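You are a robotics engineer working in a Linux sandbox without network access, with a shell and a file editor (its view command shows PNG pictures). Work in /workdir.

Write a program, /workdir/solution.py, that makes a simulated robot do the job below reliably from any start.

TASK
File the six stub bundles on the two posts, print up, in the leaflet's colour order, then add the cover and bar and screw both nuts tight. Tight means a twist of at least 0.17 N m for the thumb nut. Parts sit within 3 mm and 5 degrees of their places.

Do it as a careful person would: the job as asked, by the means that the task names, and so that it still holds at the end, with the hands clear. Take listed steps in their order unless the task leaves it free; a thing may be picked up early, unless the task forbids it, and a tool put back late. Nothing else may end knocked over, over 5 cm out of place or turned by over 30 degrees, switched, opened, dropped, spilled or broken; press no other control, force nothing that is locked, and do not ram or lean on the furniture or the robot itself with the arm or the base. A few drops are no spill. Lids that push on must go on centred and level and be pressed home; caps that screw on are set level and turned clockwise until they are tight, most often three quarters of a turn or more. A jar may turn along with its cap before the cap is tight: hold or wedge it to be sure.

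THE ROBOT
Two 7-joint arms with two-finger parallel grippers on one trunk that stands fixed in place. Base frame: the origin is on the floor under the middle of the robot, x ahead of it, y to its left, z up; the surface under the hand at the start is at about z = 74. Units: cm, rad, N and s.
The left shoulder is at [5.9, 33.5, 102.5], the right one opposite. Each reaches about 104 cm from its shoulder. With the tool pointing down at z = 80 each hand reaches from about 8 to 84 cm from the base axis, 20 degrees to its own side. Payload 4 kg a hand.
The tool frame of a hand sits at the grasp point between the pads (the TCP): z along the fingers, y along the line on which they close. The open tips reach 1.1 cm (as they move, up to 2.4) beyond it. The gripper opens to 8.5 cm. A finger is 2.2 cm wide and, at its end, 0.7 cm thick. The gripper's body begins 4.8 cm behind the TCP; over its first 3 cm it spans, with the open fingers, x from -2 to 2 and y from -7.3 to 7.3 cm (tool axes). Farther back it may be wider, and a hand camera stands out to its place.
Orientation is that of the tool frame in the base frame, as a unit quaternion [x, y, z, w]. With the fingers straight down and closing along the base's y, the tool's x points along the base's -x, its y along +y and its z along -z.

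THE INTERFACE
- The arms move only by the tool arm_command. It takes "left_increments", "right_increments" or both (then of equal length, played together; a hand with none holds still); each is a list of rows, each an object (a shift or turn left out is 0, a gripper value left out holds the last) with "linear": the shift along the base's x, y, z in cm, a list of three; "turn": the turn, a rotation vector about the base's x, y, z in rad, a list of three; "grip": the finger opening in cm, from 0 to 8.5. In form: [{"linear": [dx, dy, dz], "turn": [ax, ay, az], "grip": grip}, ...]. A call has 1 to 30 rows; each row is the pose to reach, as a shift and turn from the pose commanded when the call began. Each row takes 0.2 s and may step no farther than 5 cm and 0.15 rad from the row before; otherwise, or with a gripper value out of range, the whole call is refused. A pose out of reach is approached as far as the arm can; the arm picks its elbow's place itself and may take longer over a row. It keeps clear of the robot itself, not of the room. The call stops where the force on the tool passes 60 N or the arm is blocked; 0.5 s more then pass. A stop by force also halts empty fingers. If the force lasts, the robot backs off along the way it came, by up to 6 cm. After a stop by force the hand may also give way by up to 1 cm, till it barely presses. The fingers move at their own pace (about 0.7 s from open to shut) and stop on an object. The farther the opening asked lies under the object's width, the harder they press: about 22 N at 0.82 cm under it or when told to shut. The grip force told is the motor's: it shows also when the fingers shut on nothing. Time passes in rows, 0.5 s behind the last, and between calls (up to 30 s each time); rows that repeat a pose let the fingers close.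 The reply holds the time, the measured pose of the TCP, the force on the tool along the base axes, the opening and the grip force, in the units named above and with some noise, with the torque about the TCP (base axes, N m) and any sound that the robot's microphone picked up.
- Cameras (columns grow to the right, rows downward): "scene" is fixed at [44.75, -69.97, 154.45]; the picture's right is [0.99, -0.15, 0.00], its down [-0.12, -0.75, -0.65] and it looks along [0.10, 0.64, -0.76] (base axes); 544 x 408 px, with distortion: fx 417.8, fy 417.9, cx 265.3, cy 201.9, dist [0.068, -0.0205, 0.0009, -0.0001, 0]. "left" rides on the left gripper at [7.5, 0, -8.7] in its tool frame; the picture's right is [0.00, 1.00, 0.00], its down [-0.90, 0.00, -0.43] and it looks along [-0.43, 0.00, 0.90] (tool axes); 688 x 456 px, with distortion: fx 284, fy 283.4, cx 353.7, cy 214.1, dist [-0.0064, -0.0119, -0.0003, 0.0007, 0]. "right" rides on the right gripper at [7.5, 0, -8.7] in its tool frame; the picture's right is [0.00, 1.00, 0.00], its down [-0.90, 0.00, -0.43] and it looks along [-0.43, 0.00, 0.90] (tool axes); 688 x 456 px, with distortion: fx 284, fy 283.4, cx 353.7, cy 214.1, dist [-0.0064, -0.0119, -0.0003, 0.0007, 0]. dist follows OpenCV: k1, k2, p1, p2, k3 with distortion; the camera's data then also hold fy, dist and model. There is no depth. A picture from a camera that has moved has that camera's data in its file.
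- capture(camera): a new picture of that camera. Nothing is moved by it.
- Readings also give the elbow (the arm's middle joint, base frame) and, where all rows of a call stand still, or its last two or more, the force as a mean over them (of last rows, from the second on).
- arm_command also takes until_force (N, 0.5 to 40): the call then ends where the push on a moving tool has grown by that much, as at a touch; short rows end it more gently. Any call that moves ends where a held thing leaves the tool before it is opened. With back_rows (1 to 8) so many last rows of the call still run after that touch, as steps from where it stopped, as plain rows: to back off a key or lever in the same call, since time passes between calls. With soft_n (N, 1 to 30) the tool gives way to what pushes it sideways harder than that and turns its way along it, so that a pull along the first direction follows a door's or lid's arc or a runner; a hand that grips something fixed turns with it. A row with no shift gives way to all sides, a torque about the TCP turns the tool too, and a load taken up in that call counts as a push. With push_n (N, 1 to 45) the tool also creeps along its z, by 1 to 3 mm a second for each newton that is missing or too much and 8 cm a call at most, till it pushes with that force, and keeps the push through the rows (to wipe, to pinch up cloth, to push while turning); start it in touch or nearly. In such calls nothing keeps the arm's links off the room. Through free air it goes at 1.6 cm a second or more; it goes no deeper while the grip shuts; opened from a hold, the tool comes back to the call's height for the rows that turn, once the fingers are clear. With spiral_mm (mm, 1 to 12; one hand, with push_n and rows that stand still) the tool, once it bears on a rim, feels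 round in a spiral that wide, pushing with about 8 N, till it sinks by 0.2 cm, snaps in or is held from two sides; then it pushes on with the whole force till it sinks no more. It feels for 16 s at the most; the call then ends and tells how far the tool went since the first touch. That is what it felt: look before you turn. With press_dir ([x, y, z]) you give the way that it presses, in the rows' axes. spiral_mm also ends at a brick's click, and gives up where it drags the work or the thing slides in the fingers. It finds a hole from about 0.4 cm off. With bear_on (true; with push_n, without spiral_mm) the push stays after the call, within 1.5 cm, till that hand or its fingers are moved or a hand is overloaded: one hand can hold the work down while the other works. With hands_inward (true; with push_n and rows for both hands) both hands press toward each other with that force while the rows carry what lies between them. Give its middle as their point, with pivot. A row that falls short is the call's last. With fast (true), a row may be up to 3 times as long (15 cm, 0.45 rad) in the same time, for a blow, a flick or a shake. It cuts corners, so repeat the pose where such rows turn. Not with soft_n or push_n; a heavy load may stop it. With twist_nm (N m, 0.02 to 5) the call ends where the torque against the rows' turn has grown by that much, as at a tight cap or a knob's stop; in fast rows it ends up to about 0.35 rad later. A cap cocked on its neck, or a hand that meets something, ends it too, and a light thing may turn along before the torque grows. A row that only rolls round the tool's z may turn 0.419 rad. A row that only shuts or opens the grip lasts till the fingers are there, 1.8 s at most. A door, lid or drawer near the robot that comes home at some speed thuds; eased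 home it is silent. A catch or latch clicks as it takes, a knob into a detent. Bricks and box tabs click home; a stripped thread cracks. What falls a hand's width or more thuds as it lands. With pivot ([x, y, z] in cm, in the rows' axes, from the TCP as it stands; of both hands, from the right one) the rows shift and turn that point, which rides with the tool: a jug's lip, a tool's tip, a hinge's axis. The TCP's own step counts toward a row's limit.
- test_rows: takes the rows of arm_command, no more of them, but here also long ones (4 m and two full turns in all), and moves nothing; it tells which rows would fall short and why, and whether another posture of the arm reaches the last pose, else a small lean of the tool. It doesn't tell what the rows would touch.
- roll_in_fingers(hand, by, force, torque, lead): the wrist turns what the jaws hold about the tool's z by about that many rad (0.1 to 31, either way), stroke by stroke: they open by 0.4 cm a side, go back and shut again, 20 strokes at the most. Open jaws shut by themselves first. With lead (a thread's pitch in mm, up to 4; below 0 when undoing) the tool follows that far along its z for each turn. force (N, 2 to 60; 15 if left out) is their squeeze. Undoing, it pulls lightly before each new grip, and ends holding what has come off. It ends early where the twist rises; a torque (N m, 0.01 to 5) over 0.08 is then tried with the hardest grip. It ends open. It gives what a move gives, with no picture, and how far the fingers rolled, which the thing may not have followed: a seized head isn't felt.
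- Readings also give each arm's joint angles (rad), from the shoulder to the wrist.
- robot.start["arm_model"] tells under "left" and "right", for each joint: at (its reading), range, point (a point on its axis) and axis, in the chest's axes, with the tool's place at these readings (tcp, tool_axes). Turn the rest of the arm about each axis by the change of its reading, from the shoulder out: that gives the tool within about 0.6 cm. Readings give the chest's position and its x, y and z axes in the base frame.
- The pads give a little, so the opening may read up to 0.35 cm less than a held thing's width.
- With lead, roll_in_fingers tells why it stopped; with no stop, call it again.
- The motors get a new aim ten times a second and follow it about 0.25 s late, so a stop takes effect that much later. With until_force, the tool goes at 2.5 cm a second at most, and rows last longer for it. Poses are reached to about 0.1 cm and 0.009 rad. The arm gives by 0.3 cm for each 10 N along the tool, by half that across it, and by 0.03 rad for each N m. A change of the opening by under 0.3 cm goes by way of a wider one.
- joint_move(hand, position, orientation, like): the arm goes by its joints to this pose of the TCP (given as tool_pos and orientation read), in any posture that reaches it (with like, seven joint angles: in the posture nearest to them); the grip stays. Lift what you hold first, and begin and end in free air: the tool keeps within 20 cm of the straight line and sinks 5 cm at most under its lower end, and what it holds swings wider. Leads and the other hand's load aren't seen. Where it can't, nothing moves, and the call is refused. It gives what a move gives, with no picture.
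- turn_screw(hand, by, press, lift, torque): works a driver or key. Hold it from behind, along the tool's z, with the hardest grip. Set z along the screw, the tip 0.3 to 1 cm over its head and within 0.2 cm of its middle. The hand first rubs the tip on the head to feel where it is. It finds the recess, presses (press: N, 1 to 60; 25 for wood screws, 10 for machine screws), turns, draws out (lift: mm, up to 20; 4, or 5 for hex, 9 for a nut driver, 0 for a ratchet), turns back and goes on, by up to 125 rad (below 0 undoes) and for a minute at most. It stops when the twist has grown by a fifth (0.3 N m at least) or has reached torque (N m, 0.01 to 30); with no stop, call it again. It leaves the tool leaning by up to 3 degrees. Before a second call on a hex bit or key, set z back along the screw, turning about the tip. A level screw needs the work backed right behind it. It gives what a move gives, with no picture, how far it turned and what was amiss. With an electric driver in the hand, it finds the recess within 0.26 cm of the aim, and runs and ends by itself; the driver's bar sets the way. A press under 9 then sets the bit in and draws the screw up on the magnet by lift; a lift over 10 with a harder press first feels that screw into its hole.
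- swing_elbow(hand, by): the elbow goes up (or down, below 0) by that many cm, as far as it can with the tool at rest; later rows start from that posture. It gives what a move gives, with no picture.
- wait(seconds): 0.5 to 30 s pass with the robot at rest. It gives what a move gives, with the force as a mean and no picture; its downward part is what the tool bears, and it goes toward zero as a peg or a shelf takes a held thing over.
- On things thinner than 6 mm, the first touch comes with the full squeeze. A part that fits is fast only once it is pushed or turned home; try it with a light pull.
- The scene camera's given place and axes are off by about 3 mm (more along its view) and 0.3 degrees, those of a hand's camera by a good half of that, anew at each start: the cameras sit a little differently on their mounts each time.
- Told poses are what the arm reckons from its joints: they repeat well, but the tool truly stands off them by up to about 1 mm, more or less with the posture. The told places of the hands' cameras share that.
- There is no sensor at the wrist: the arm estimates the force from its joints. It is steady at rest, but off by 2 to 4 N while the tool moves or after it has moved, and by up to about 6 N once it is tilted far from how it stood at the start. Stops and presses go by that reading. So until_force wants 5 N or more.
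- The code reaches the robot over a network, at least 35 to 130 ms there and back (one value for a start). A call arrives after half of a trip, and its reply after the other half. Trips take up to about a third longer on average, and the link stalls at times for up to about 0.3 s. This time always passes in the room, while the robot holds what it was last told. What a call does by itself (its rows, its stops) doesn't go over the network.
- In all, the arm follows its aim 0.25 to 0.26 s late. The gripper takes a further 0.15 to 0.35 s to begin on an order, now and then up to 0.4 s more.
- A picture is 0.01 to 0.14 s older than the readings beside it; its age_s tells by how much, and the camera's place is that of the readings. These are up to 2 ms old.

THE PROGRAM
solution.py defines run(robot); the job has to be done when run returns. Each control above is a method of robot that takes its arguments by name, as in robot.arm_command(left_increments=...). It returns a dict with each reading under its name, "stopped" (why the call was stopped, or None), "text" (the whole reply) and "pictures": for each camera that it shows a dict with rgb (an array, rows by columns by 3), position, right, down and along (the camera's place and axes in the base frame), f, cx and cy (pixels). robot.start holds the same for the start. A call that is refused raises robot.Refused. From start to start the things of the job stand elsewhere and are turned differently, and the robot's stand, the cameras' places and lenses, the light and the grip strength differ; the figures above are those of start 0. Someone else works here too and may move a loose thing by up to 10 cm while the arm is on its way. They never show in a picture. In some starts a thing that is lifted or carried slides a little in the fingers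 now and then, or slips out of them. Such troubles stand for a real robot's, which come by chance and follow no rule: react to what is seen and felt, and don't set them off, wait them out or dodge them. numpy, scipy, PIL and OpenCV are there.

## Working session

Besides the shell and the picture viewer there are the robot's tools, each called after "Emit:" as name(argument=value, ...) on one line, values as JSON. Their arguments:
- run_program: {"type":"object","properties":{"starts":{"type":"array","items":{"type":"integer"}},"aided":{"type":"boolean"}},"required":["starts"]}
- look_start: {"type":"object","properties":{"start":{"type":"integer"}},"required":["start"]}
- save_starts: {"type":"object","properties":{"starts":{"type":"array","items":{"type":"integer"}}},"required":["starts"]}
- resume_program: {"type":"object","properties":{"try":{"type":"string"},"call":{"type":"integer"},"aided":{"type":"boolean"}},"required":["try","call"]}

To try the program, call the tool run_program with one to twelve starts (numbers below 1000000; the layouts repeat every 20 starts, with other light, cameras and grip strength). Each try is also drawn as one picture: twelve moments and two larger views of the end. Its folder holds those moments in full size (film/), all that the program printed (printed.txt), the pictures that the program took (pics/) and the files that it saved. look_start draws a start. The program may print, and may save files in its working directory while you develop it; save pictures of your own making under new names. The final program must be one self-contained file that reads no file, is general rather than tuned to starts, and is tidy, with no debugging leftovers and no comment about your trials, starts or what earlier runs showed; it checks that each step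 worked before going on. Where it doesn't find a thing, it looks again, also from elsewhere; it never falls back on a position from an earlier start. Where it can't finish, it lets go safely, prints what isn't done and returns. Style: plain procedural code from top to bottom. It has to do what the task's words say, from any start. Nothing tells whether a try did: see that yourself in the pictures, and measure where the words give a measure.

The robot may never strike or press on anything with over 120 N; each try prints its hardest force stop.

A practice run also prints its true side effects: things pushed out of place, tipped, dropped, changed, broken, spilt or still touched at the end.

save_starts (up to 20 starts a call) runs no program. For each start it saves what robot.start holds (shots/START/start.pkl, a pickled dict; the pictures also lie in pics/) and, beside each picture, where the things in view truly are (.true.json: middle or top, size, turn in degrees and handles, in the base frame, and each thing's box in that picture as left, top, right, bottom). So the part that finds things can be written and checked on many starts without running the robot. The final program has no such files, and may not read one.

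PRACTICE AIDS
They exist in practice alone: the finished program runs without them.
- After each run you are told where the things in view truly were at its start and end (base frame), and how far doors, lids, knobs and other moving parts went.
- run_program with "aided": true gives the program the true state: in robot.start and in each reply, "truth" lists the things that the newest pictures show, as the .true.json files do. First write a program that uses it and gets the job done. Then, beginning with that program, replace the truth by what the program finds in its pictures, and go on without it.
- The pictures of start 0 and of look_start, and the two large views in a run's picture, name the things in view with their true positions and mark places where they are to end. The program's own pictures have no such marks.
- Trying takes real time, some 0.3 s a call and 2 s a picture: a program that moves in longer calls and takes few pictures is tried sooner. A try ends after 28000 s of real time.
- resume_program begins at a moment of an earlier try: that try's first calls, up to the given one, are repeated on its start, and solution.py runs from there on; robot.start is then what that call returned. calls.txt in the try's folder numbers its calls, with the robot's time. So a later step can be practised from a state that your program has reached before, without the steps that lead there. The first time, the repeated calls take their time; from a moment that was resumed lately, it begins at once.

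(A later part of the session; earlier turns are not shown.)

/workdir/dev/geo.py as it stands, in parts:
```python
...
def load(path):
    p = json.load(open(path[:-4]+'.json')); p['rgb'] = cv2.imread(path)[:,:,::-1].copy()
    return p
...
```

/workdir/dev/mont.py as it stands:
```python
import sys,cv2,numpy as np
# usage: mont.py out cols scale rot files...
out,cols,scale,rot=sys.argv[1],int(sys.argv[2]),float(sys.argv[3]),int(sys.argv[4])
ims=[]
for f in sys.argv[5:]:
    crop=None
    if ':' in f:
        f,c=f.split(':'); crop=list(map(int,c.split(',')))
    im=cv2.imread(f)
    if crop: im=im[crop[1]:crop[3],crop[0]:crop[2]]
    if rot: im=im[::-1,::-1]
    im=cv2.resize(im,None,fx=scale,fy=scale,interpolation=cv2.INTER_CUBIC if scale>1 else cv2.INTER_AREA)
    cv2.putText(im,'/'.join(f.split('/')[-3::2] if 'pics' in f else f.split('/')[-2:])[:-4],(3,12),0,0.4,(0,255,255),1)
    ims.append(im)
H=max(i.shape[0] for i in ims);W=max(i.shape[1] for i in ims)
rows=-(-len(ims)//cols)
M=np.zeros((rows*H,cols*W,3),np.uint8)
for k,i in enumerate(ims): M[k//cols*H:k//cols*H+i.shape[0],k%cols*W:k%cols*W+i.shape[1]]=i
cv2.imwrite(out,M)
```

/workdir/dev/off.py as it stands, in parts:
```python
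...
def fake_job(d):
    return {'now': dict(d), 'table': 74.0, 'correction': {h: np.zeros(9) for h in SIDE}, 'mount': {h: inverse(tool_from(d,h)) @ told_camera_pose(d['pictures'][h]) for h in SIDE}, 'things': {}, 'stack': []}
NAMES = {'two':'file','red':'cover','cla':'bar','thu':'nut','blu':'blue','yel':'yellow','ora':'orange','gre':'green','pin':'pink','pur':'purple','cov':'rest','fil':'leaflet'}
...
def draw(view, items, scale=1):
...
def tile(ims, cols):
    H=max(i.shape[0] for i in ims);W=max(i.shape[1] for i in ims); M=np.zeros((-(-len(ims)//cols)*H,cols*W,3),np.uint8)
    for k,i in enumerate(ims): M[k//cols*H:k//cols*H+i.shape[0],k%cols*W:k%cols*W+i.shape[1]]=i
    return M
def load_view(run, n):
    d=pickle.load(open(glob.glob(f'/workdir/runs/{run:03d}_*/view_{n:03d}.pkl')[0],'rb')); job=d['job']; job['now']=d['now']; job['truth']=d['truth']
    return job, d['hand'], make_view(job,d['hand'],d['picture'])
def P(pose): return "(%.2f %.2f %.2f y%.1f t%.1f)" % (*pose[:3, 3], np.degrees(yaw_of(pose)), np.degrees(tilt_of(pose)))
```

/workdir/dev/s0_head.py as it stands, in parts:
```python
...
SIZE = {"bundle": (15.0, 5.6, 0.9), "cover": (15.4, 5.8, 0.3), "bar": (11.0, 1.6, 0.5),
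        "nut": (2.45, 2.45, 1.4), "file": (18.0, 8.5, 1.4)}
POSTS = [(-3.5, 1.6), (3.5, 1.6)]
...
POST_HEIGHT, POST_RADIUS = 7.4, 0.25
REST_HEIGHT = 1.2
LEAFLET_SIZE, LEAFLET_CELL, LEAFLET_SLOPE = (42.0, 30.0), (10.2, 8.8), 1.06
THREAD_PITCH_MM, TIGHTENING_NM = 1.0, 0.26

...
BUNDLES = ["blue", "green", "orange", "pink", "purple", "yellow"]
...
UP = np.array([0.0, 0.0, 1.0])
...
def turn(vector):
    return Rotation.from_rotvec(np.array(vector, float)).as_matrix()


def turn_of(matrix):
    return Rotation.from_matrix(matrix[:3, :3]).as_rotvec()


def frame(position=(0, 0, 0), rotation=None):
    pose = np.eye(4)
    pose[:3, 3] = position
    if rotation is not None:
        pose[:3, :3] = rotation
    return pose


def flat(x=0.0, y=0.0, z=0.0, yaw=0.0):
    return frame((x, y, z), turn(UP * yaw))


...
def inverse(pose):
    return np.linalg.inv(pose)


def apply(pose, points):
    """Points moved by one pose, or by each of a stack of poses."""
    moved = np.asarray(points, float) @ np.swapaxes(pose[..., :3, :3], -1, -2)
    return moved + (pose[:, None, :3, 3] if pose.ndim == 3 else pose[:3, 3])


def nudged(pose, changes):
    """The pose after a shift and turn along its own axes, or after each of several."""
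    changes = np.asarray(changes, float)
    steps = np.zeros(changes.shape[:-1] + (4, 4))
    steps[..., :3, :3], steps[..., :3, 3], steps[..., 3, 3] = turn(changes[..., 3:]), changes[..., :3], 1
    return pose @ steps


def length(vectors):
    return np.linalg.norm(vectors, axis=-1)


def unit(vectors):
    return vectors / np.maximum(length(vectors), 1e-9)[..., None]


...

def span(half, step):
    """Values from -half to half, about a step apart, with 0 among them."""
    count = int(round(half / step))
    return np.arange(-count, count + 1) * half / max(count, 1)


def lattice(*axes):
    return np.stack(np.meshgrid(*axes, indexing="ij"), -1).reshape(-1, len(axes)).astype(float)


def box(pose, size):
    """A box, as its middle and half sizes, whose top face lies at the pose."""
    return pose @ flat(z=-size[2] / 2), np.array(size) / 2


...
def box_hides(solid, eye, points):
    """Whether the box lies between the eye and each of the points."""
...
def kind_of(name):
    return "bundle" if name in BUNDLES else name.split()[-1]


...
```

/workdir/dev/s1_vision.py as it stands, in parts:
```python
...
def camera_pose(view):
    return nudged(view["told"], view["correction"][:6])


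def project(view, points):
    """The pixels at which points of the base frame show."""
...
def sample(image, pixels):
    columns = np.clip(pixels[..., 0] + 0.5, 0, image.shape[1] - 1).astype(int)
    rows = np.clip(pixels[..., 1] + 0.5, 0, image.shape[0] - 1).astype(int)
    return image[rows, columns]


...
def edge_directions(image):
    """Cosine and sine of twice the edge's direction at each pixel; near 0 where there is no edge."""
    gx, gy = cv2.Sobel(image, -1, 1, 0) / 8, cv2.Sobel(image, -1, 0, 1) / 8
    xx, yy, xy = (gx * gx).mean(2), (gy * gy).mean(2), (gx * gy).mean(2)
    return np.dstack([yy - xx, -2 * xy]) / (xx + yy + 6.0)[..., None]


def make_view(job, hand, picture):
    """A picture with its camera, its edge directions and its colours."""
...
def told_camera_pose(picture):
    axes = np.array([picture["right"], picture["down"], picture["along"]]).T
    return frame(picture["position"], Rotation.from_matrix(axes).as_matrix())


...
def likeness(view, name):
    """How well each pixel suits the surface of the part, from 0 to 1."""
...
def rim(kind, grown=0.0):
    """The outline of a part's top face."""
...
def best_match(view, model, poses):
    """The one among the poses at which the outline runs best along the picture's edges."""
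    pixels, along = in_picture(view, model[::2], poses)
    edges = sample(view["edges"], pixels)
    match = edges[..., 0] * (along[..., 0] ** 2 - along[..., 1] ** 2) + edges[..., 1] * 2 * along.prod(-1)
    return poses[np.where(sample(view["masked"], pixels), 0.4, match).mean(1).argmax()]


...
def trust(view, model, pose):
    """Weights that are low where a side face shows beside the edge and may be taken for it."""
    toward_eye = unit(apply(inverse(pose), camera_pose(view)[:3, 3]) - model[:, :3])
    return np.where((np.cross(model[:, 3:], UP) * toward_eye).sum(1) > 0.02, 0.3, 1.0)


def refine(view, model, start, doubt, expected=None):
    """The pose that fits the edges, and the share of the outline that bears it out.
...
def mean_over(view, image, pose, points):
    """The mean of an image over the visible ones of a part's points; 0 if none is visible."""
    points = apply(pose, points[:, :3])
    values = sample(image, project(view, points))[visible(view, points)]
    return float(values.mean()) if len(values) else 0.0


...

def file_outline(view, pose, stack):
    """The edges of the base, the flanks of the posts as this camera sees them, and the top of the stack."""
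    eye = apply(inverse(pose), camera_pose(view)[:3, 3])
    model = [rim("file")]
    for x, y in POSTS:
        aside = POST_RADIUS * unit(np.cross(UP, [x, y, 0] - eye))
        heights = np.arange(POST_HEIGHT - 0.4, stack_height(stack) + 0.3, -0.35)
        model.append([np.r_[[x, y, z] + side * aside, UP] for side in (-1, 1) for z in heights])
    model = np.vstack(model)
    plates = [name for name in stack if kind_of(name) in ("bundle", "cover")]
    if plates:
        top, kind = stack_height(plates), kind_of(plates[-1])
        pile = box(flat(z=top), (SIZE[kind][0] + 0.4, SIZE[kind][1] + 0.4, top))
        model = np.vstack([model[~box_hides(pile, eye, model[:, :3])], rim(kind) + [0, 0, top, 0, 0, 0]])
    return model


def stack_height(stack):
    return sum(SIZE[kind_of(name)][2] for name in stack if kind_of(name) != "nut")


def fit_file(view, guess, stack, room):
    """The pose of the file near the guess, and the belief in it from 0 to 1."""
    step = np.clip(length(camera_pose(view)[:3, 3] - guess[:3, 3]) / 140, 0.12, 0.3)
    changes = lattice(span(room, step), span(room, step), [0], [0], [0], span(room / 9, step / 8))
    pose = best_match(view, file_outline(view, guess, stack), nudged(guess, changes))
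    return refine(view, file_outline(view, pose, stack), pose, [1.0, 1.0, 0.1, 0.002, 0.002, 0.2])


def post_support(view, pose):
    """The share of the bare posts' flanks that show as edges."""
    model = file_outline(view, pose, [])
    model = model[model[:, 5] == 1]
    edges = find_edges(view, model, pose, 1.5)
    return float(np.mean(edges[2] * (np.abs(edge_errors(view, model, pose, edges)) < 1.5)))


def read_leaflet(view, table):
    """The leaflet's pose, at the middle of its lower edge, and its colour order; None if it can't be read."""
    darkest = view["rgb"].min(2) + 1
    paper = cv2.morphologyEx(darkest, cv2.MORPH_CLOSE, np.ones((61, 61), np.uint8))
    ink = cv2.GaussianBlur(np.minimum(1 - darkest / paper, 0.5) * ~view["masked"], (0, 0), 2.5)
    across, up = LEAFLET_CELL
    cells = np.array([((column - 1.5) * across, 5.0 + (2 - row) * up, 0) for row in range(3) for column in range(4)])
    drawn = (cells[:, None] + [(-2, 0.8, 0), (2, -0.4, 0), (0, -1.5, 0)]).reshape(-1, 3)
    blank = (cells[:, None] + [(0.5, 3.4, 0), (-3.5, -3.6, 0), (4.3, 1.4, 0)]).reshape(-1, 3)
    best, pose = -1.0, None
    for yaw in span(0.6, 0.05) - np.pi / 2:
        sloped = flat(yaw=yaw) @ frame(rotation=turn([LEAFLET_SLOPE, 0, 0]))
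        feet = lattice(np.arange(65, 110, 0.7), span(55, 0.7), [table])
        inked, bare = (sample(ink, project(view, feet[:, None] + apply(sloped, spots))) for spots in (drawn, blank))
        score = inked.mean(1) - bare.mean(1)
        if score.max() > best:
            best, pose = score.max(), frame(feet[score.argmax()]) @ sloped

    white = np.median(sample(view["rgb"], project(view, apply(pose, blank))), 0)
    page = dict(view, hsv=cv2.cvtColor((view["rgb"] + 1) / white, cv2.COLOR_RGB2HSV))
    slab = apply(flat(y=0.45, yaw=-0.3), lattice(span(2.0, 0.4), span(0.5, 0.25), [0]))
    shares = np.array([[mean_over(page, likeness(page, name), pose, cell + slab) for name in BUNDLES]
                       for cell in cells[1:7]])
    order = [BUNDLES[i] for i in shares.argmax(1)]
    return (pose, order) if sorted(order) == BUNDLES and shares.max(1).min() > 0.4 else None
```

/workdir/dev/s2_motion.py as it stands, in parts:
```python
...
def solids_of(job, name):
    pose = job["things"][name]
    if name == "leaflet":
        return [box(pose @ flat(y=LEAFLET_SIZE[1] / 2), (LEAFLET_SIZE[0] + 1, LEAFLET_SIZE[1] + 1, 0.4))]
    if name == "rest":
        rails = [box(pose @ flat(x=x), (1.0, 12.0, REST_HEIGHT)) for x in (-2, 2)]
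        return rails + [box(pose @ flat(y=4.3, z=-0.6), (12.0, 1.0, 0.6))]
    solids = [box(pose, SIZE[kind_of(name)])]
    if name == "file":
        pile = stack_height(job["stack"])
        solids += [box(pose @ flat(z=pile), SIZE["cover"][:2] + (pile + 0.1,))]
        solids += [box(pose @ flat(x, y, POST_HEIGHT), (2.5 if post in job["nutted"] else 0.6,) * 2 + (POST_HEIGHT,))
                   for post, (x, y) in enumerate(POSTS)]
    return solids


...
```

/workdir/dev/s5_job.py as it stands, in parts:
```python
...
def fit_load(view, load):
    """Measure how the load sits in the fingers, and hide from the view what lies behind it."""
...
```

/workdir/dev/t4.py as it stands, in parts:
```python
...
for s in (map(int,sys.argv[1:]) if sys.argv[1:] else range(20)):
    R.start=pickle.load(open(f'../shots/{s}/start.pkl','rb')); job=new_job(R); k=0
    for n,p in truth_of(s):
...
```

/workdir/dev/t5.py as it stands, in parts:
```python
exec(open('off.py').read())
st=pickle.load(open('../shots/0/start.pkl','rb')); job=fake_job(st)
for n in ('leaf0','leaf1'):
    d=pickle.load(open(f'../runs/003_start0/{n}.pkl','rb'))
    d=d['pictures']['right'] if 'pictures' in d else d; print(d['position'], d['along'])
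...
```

View /workdir/tmp/m.png

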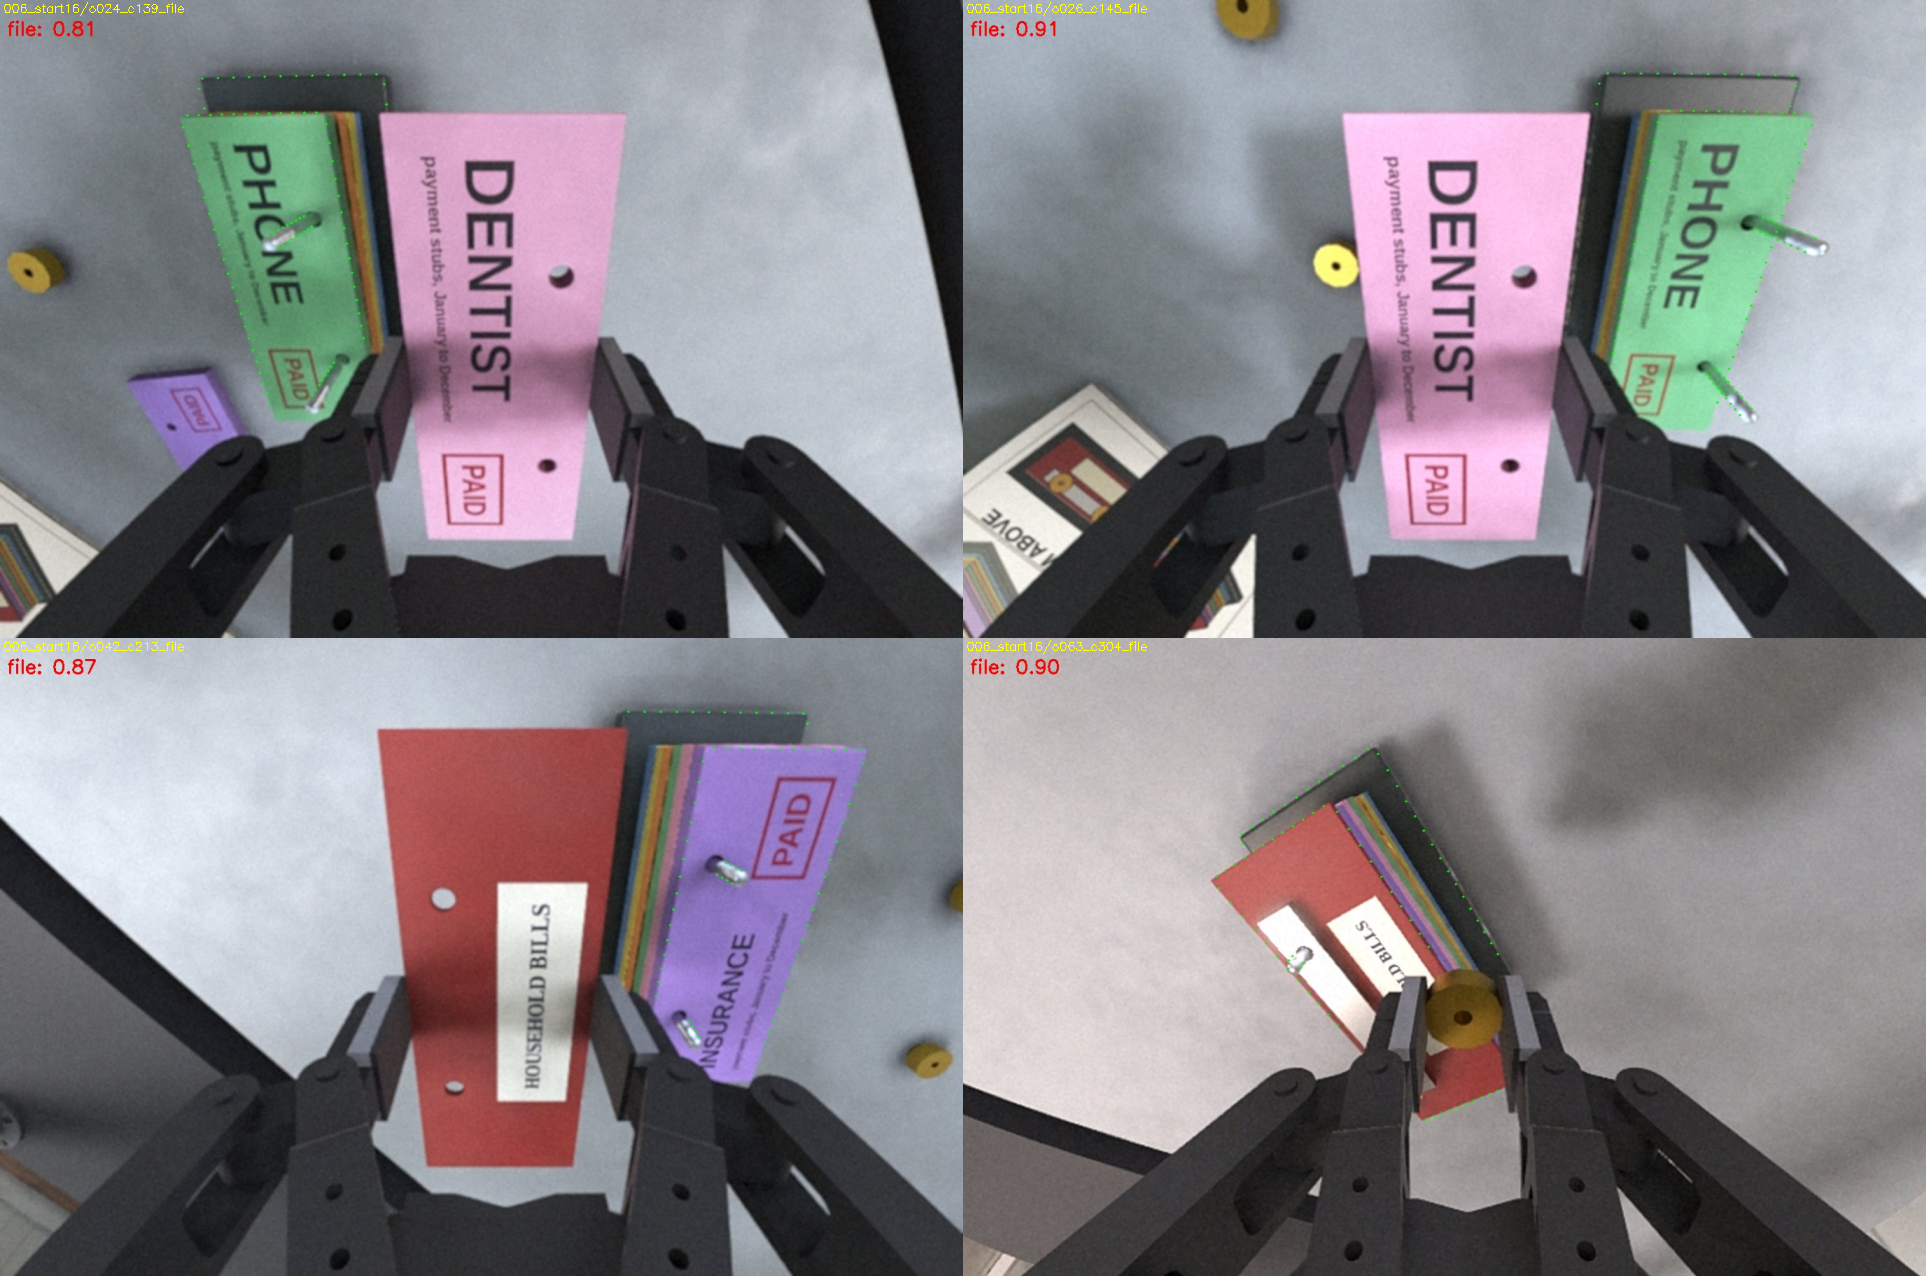

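```bash
cd /workdir;  python dev/mont.py tmp/m.png 2 1 0 runs/006_start16/pics/00[36]_*.png
```

```text
(no output)
```

View /workdir/tmp/m.png

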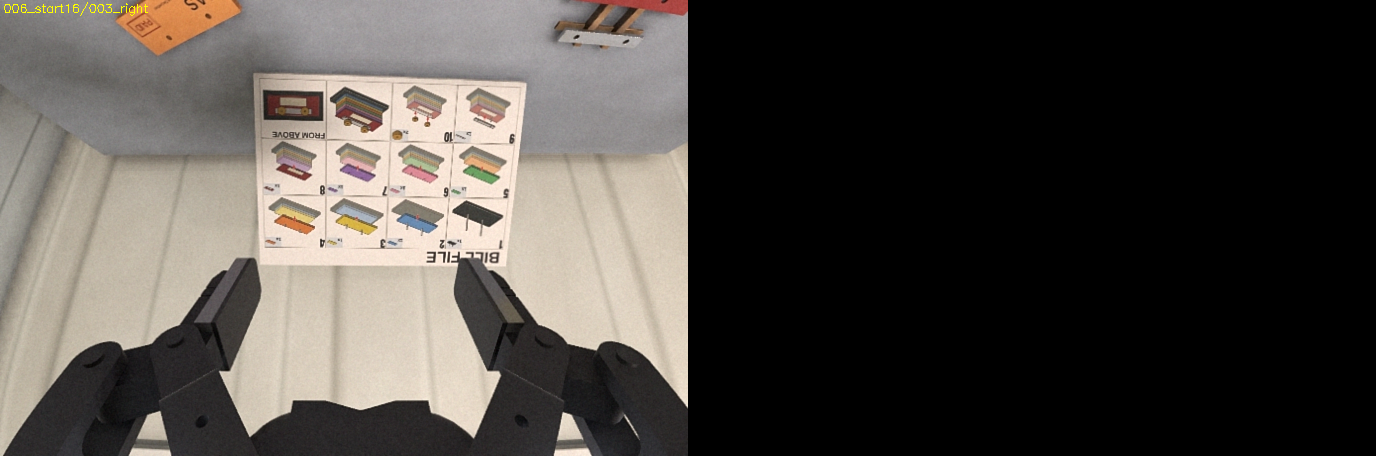

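```bash
cd /workdir/dev && cat > t8.py <<'E'
exec(open('off.py').read())
import inspect
src=open('s1_vision.py').read(); src=src[src.index('def read_leaflet'):].replace("    return (pose, order) if","    return pose, shares, cells, slab, drawn, blank,ink\n    return (pose, order) if")
exec(src)
ims=[]
for n in (3,6):
    job,h,v=load_view(6,n)
    pose,sh,cells,slab,drawn,blank,ink=read_leaflet(v,74.0); print(P(pose)); print(sh)
    pts=np.vstack([c+slab[[0,4,-1,-5]] for c in cells[1:7]]+[[(x,y,0) for x in np.arange(-21,21.1,1) for y in (0,30)]+[(x,y,0) for y in np.arange(0,30.1,1) for x in (-21,21)]])
    im=draw(v,[(pts,pose,'')],3); c=(project(v,apply(pose,(0,15,0)))*3).astype(int)
    ims.append(im[c[1]-350:c[1]+330,c[0]-460:c[0]+460][::-1,::-1])
cv2.imwrite('../tmp/m.png',tile(ims,2))
E
python t8.py
```

```text
(86.00 -6.27 74.00 y-90.0 t60.7)
[[1.   0.   0.   0.   0.   0.  ]
 [0.   0.   0.   0.   0.   0.95]
 [0.   0.   0.98 0.   0.   0.  ]
 [0.   0.33 0.16 0.   0.   0.  ]
 [0.   0.04 0.   0.51 0.   0.  ]
 [0.   0.   0.   0.22 0.67 0.  ]]
(86.00 -6.27 74.00 y-90.0 t60.7)
[[1.   0.   0.   0.   0.   0.  ]
 [0.   0.   0.   0.   0.   0.96]
 [0.   0.   0.98 0.   0.   0.  ]
 [0.   0.51 0.05 0.   0.   0.  ]
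 [0.   0.   0.   0.64 0.   0.  ]
 [0.   0.   0.   0.16 0.78 0.  ]]
```

View /workdir/tmp/m.png

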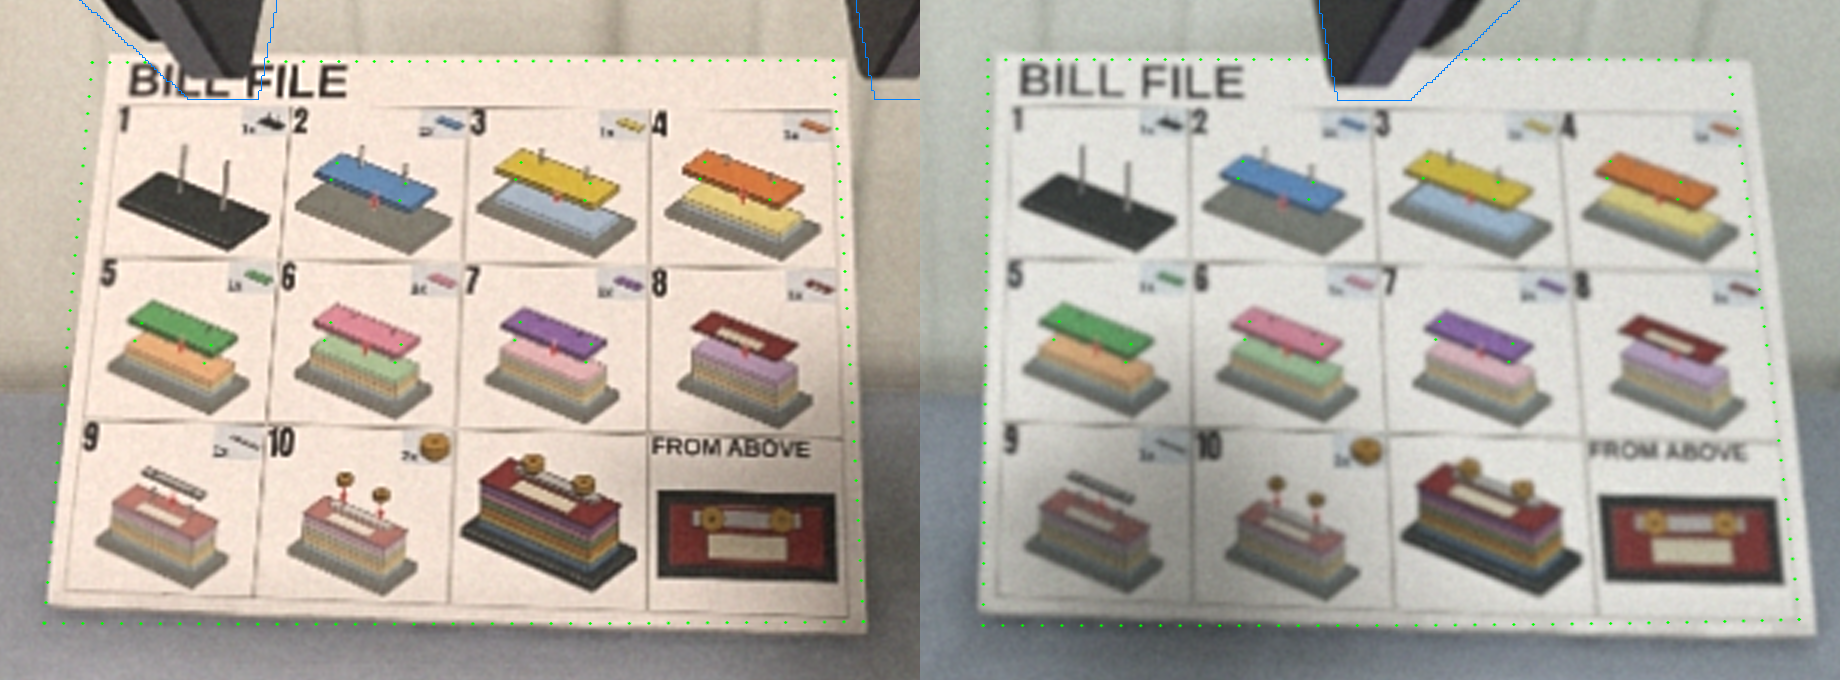

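```bash
cd /workdir/dev && mkdir -p v1 && cp s?_*.py v1/ && cat > ed.py <<'E'
def rep(f, old, new):
    s=open(f).read(); assert s.count(old)==1, (f, s.count(old), old[:60]); open(f,'w').write(s.replace(old,new))
def func(f, name, new):
    """replace a whole top-level function"""
    import re
    s=open(f).read(); m=re.search(r'^def %s\(.*?(?=^\n\n|\Z)'%name, s, re.S|re.M); assert m,(f,name)
    new=new.strip('\n')
    open(f,'w').write(s[:m.start()]+(new+'\n'+s[m.end():] if new else s[m.end()+2:]))
E
python - <<'E'
from ed import *
f='s0_head.py'
rep(f,'"file": (18.0, 8.5, 1.4)}','"file": (18.0, 8.5, 1.4), "leaflet": (42.0, 30.0, 0.4)}')
rep(f,'LEAFLET_SIZE, LEAFLET_CELL, LEAFLET_SLOPE = (42.0, 30.0), (10.2, 8.8), 1.06','LEAFLET_CELL, LEAFLET_SLOPE = (10.2, 8.8), 1.06')
rep(f,'THREAD_PITCH_MM, TIGHTENING_NM = 1.0, 0.26','THREAD_START, THREAD_PITCH_MM, TIGHTENING_NM = 6.6, 0.8, 0.34')
rep(f,'def span(half, step):','''def halfway(first, second):
    step = inverse(first) @ second
    return nudged(first, np.r_[step[:3, 3], turn_of(step)] / 2)


def span(half, step):''')
f='s1_vision.py'
func(f,'file_outline','''
def stack_height(stack):
    return sum(SIZE[kind_of(name)][2] for name in stack if kind_of(name) != "nut")


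def plates_of(stack):
    return [name for name in stack if kind_of(name) in ("bundle", "cover")]


def file_outline(view, pose, stack):
    """The edges of the base and the flanks of the posts that this camera sees past the stack."""
    eye = apply(inverse(pose), camera_pose(view)[:3, 3])
    base, pile = rim("file"), stack_height(plates_of(stack))
    model = [base, base[trust(view, base, pose) < 1] - [0, 0, SIZE["file"][2] - 0.2, 0, 0, 0]]
    for x, y in POSTS:
        aside = POST_RADIUS * unit(np.cross(UP, [x, y, 0] - eye))
        heights = np.linspace(POST_HEIGHT - 0.35, stack_height(stack) + 0.3, 8)
        model.append([np.r_[[x, y, z] + side * aside, UP] for side in (-1, 1) for z in heights])
    model = np.vstack(model)
    return model[~box_hides(box(flat(z=pile), (15.6, 6.0, pile)), eye, model[:, :3])]
''')
s=open(f).read(); i=s.rindex('def stack_height'); j=s.index('def fit_file'); open(f,'w').write(s[:i]+s[j:])
func(f,'fit_file','''
def fit_file(view, guess, stack, room):
    """The pose of the file near the guess, and the belief in it from 0 to 1.

    The stack has play on the posts, so its top serves for the rough match only.
    """
    step = np.clip(length(camera_pose(view)[:3, 3] - guess[:3, 3]) / 140, 0.12, 0.3)
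    changes = lattice(span(room, step), span(room, step), [0], [0], [0], span(room / 9, step / 8))
    top = [rim(kind_of(name)) + [0, 0, stack_height(plates_of(stack)), 0, 0, 0] for name in plates_of(stack)[-1:]]
    pose = best_match(view, np.vstack([file_outline(view, guess, stack)] + top), nudged(guess, changes))
    model = file_outline(view, pose, stack)
    pose, support = refine(view, np.vstack([model] + top), pose, [1.0, 1.0, 0.03, 0.001, 0.001, 0.2])
    return refine(view, model, pose, [0.1, 0.1, 0.03, 0.001, 0.001, 0.015])[0], support
''')
func(f,'read_leaflet','''
def read_leaflet(view, table):
    """The leaflet's pose and the colours of its steps 2 to 7; None if it can't be read."""
    darkest = view["rgb"].min(2) + 1
    paper = cv2.morphologyEx(darkest, cv2.MORPH_CLOSE, np.ones((61, 61), np.uint8))
    ink = cv2.GaussianBlur(np.minimum(1 - darkest / paper, 0.5) * ~view["masked"], (0, 0), 2.5)
    across, up = LEAFLET_CELL
    cells = np.array([((column - 1.5) * across, (1 - row) * up - 1.2, 0) for row in range(3) for column in range(4)])
    drawn = (cells[:, None] + [(-2, 0.8, 0), (2, -0.4, 0), (0, -1.5, 0)]).reshape(-1, 3)
    blank = (cells[:, None] + [(0.5, 3.4, 0), (-3.5, -3.6, 0), (4.3, 1.4, 0)]).reshape(-1, 3)
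    best, pose = -1.0, None
    for yaw in span(0.6, 0.05) - np.pi / 2:
        sloped = flat(yaw=yaw) @ frame(rotation=turn([LEAFLET_SLOPE, 0, 0])) @ flat(y=SIZE["leaflet"][1] / 2)
        feet = lattice(np.arange(65, 110, 0.7), span(55, 0.7), [table])
        inked, bare = (sample(ink, project(view, feet[:, None] + apply(sloped, spots))) for spots in (drawn, blank))
        score = inked.mean(1) - bare.mean(1)
        if score.max() > best:
            best, pose = score.max(), frame(feet[score.argmax()]) @ sloped
    changes = lattice(span(1.2, 0.3), span(1.2, 0.3), span(1.2, 0.6), [0], span(0.06, 0.03), span(0.04, 0.02))
    pose = best_match(view, rim("leaflet"), nudged(pose, changes))
    pose = refine(view, rim("leaflet"), pose, [0.5, 0.5, 0.5, 0.03, 0.03, 0.03])[0]

    white = np.median(sample(view["rgb"], project(view, apply(pose, blank))), 0)
    page = dict(view, hsv=cv2.cvtColor((view["rgb"] + 1) / white, cv2.COLOR_RGB2HSV))
    slab = apply(flat(y=0.9, yaw=-0.3), lattice(span(2.0, 0.4), span(0.4, 0.2), [0]))
    shares = np.array([[mean_over(page, likeness(page, name), pose, cell + slab) for name in BUNDLES]
                       for cell in cells[1:7]])
    order = [BUNDLES[i] for i in shares.argmax(1)]
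    return (pose, order) if sorted(order) == BUNDLES and shares.max(1).min() > 0.3 else None
''')
f='s2_motion.py'
rep(f,'''    if name == "leaflet":
        return [box(pose @ flat(y=LEAFLET_SIZE[1] / 2), (LEAFLET_SIZE[0] + 1, LEAFLET_SIZE[1] + 1, 0.4))]
''','')
E
cat > t8.py <<'E'
exec(open('off.py').read())
src=open('s1_vision.py').read(); src=src[src.index('def read_leaflet'):].replace("    return (pose, order) if","    return pose, shares, cells, slab, drawn, blank,ink\n    return (pose, order) if")
exec(src)
V=[load_view(6,n)[2] for n in (3,6)]
st=pickle.load(open('../shots/0/start.pkl','rb')); job=fake_job(st)
for n in ('leaf0','leaf1'):
    V.append(make_view(job,'right',pickle.load(open(f'../runs/003_start0/{n}.pkl','rb'))['pictures']['right']))
for s in range(20):
    sc=pickle.load(open(f'../shots/{s}/start.pkl','rb'))['pictures']['scene']; rgb=sc['rgb'].astype(np.float32)
    V.append({'rgb':rgb,'edges':edge_directions(cv2.GaussianBlur(rgb,(0,0),1.3)),'lens':sc,'told':told_camera_pose(sc),'correction':np.zeros(9),'masked':np.zeros(sc['rgb'].shape[:2],bool),'solids':[]})
for k,v in enumerate(V):
    pose,sh,cells,slab,drawn,blank,ink=read_leaflet(v,74.0); print(k-4,P(pose),sh.argmax(1),sh.max(1))
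E
python t8.py
cat > t6.py <<'E'
exec(open('off.py').read())
for n in [56,68,80,91,101,110,196,203,276,304,310,318,327,0,45,121,129,139,145,153,162,172,184,213,219,225,235,245,254,265]:
    if n==0: print(); continue
    job,h,v=load_view(6,n)
    if job['load']: fit_load(v,job['load'])
    st=job['stack']+(['blue'] if not job['load'] and n>45 else [])
    if n==245: st=job['stack']+['cover']
    if n==265: st=job['stack']+['bar']
    g=flat(48.1,-14.35,75.49,np.radians(54.5))
    p,b=fit_file(v,g,st,0.7); print(n,h[0],len(st),P(p),'b%.2f'%b)
E
python t6.py
```

```text
-4 (93.24 -6.39 87.46 y-92.7 t60.1) [0 5 2 1 3 4] [0.47 0.78 0.76 0.98 1.   0.95]
-3 (92.99 -6.32 87.37 y-92.5 t60.1) [0 5 2 1 3 4] [0.45 0.67 0.71 0.98 1.   0.93]
-2 (91.80 -13.87 87.26 y-86.6 t59.9) [0 5 2 1 3 4] [0.44 0.78 0.8  0.95 1.   0.95]
-1 (91.85 -13.87 87.28 y-86.5 t59.9) [0 5 2 1 3 4] [0.45 0.78 0.8  0.98 1.   0.96]
0 (92.03 -13.83 88.18 y-86.9 t60.1) [0 5 2 1 3 4] [0.38 0.75 0.84 0.98 1.   0.95]
1 (92.13 -7.41 87.38 y-89.9 t60.1) [0 5 2 1 3 4] [0.35 0.67 0.73 0.93 0.95 0.87]
2 (97.33 -13.17 86.90 y-90.8 t59.9) [0 5 2 1 3 4] [0.42 0.78 0.84 0.84 1.   0.89]
3 (91.48 -7.93 87.59 y-94.3 t60.0) [0 5 2 1 3 4] [0.38 0.78 0.8  1.   0.91 0.82]
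4 (90.93 -14.66 87.16 y-87.8 t59.8) [0 5 2 1 3 4] [0.44 0.73 0.82 0.93 1.   0.93]
5 (96.69 -15.31 87.48 y-89.3 t59.7) [0 5 2 1 3 4] [0.36 0.75 0.82 0.98 0.98 0.84]
6 (93.92 -22.86 87.30 y-79.2 t60.8) [5 2 0 3 4 3] [0.85 0.93 0.   0.96 0.87 0.31]
7 (89.35 -12.65 87.84 y-78.7 t60.0) [0 5 2 1 3 4] [0.38 0.75 0.75 0.87 1.   0.91]
8 (89.78 -19.60 88.22 y-96.1 t59.9) [0 5 2 1 3 4] [0.33 0.67 0.73 0.91 0.98 0.82]
9 (95.55 -26.51 87.75 y-87.6 t59.9) [0 5 2 1 3 4] [0.38 0.84 0.82 1.   1.   0.93]
10 (93.06 -12.95 87.83 y-88.9 t60.3) [0 5 2 1 3 4] [0.42 0.76 0.82 0.96 1.   0.95]
11 (92.71 -20.92 87.85 y-86.6 t60.1) [0 5 2 1 3 4] [0.53 0.73 0.95 1.   1.   1.  ]
12 (87.99 -19.89 88.22 y-101.0 t59.9) [0 5 2 1 3 4] [0.38 0.73 0.76 0.95 0.98 0.91]
13 (89.94 -2.21 87.54 y-88.2 t60.0) [0 0 2 3 4 4] [0.   0.   0.71 0.02 0.04 0.93]
14 (99.14 -13.22 87.90 y-89.8 t60.6) [0 5 2 1 3 4] [0.44 0.76 0.78 0.98 1.   0.93]
15 (93.91 -7.99 88.33 y-89.3 t59.9) [0 5 2 1 3 4] [0.38 0.69 0.75 0.87 1.   0.89]
16 (92.17 -6.30 88.46 y-92.9 t60.2) [0 5 2 1 3 4] [0.42 0.65 0.64 1.   1.   0.82]
17 (89.87 -4.59 87.58 y-88.3 t60.3) [0 5 2 1 3 4] [0.45 0.82 0.87 1.   1.   0.98]
18 (91.51 -38.72 87.14 y-84.2 t60.0) [0 5 2 1 3 4] [0.49 0.82 0.78 1.   1.   0.98]
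19 (92.27 -21.72 87.29 y-88.8 t59.7) [0 5 2 1 3 4] [0.44 0.76 0.76 0.98 1.   0.98]
56 r 0 (48.28 -14.64 75.49 y55.4 t0.0) b0.99
68 r 1 (48.28 -14.61 75.44 y55.4 t0.0) b0.98
80 r 1 (48.26 -14.64 75.47 y55.4 t0.0) b0.94
91 r 2 (48.30 -14.61 75.46 y55.5 t0.0) b0.93
101 r 2 (48.26 -14.65 75.49 y55.5 t0.0) b0.95
110 r 3 (48.28 -14.65 75.45 y55.6 t0.0) b0.95
196 r 5 (48.27 -14.64 75.47 y55.6 t0.0) b0.86
203 r 6 (48.28 -14.63 75.46 y55.5 t0.0) b0.77
276 r 8 (48.32 -14.65 75.49 y55.6 t0.0) b0.82
304 r 9 (48.27 -14.64 75.49 y55.3 t0.0) b0.86
310 r 9 (48.31 -14.59 75.46 y55.5 t0.0) b0.70
318 r 9 (48.28 -14.64 75.49 y55.4 t0.0) b0.82
327 r 9 (48.31 -14.60 75.46 y55.5 t0.0) b0.73

45 l 0 (48.37 -14.58 75.46 y55.6 t0.0) b0.87
121 l 3 (48.46 -14.64 75.47 y55.8 t0.0) b0.91
129 l 4 (48.43 -14.62 75.48 y55.4 t0.0) b0.73
139 l 4 (48.49 -14.62 75.49 y55.8 t0.0) b0.85
145 l 4 (48.44 -14.64 75.48 y55.7 t0.0) b0.87
153 l 4 (47.52 -13.94 75.49 y56.1 t0.0) b0.54
162 l 4 (48.42 -14.65 75.49 y55.5 t0.0) b0.92
172 l 4 (48.48 -14.63 75.49 y55.9 t0.0) b0.86
184 l 5 (48.43 -14.63 75.48 y55.4 t0.0) b0.72
213 l 6 (48.43 -14.69 75.49 y55.3 t0.0) b0.91
219 l 6 (48.36 -14.63 75.48 y55.5 t0.0) b0.81
225 l 6 (48.43 -14.63 75.49 y55.4 t0.0) b0.81
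235 l 6 (48.37 -14.60 75.47 y55.5 t0.0) b0.90
245 l 7 (48.40 -14.65 75.50 y55.7 t0.0) b0.70
254 l 7 (48.41 -14.61 75.50 y55.2 t0.0) b0.87
265 l 8 (48.43 -14.63 75.49 y55.4 t0.0) b0.65
```

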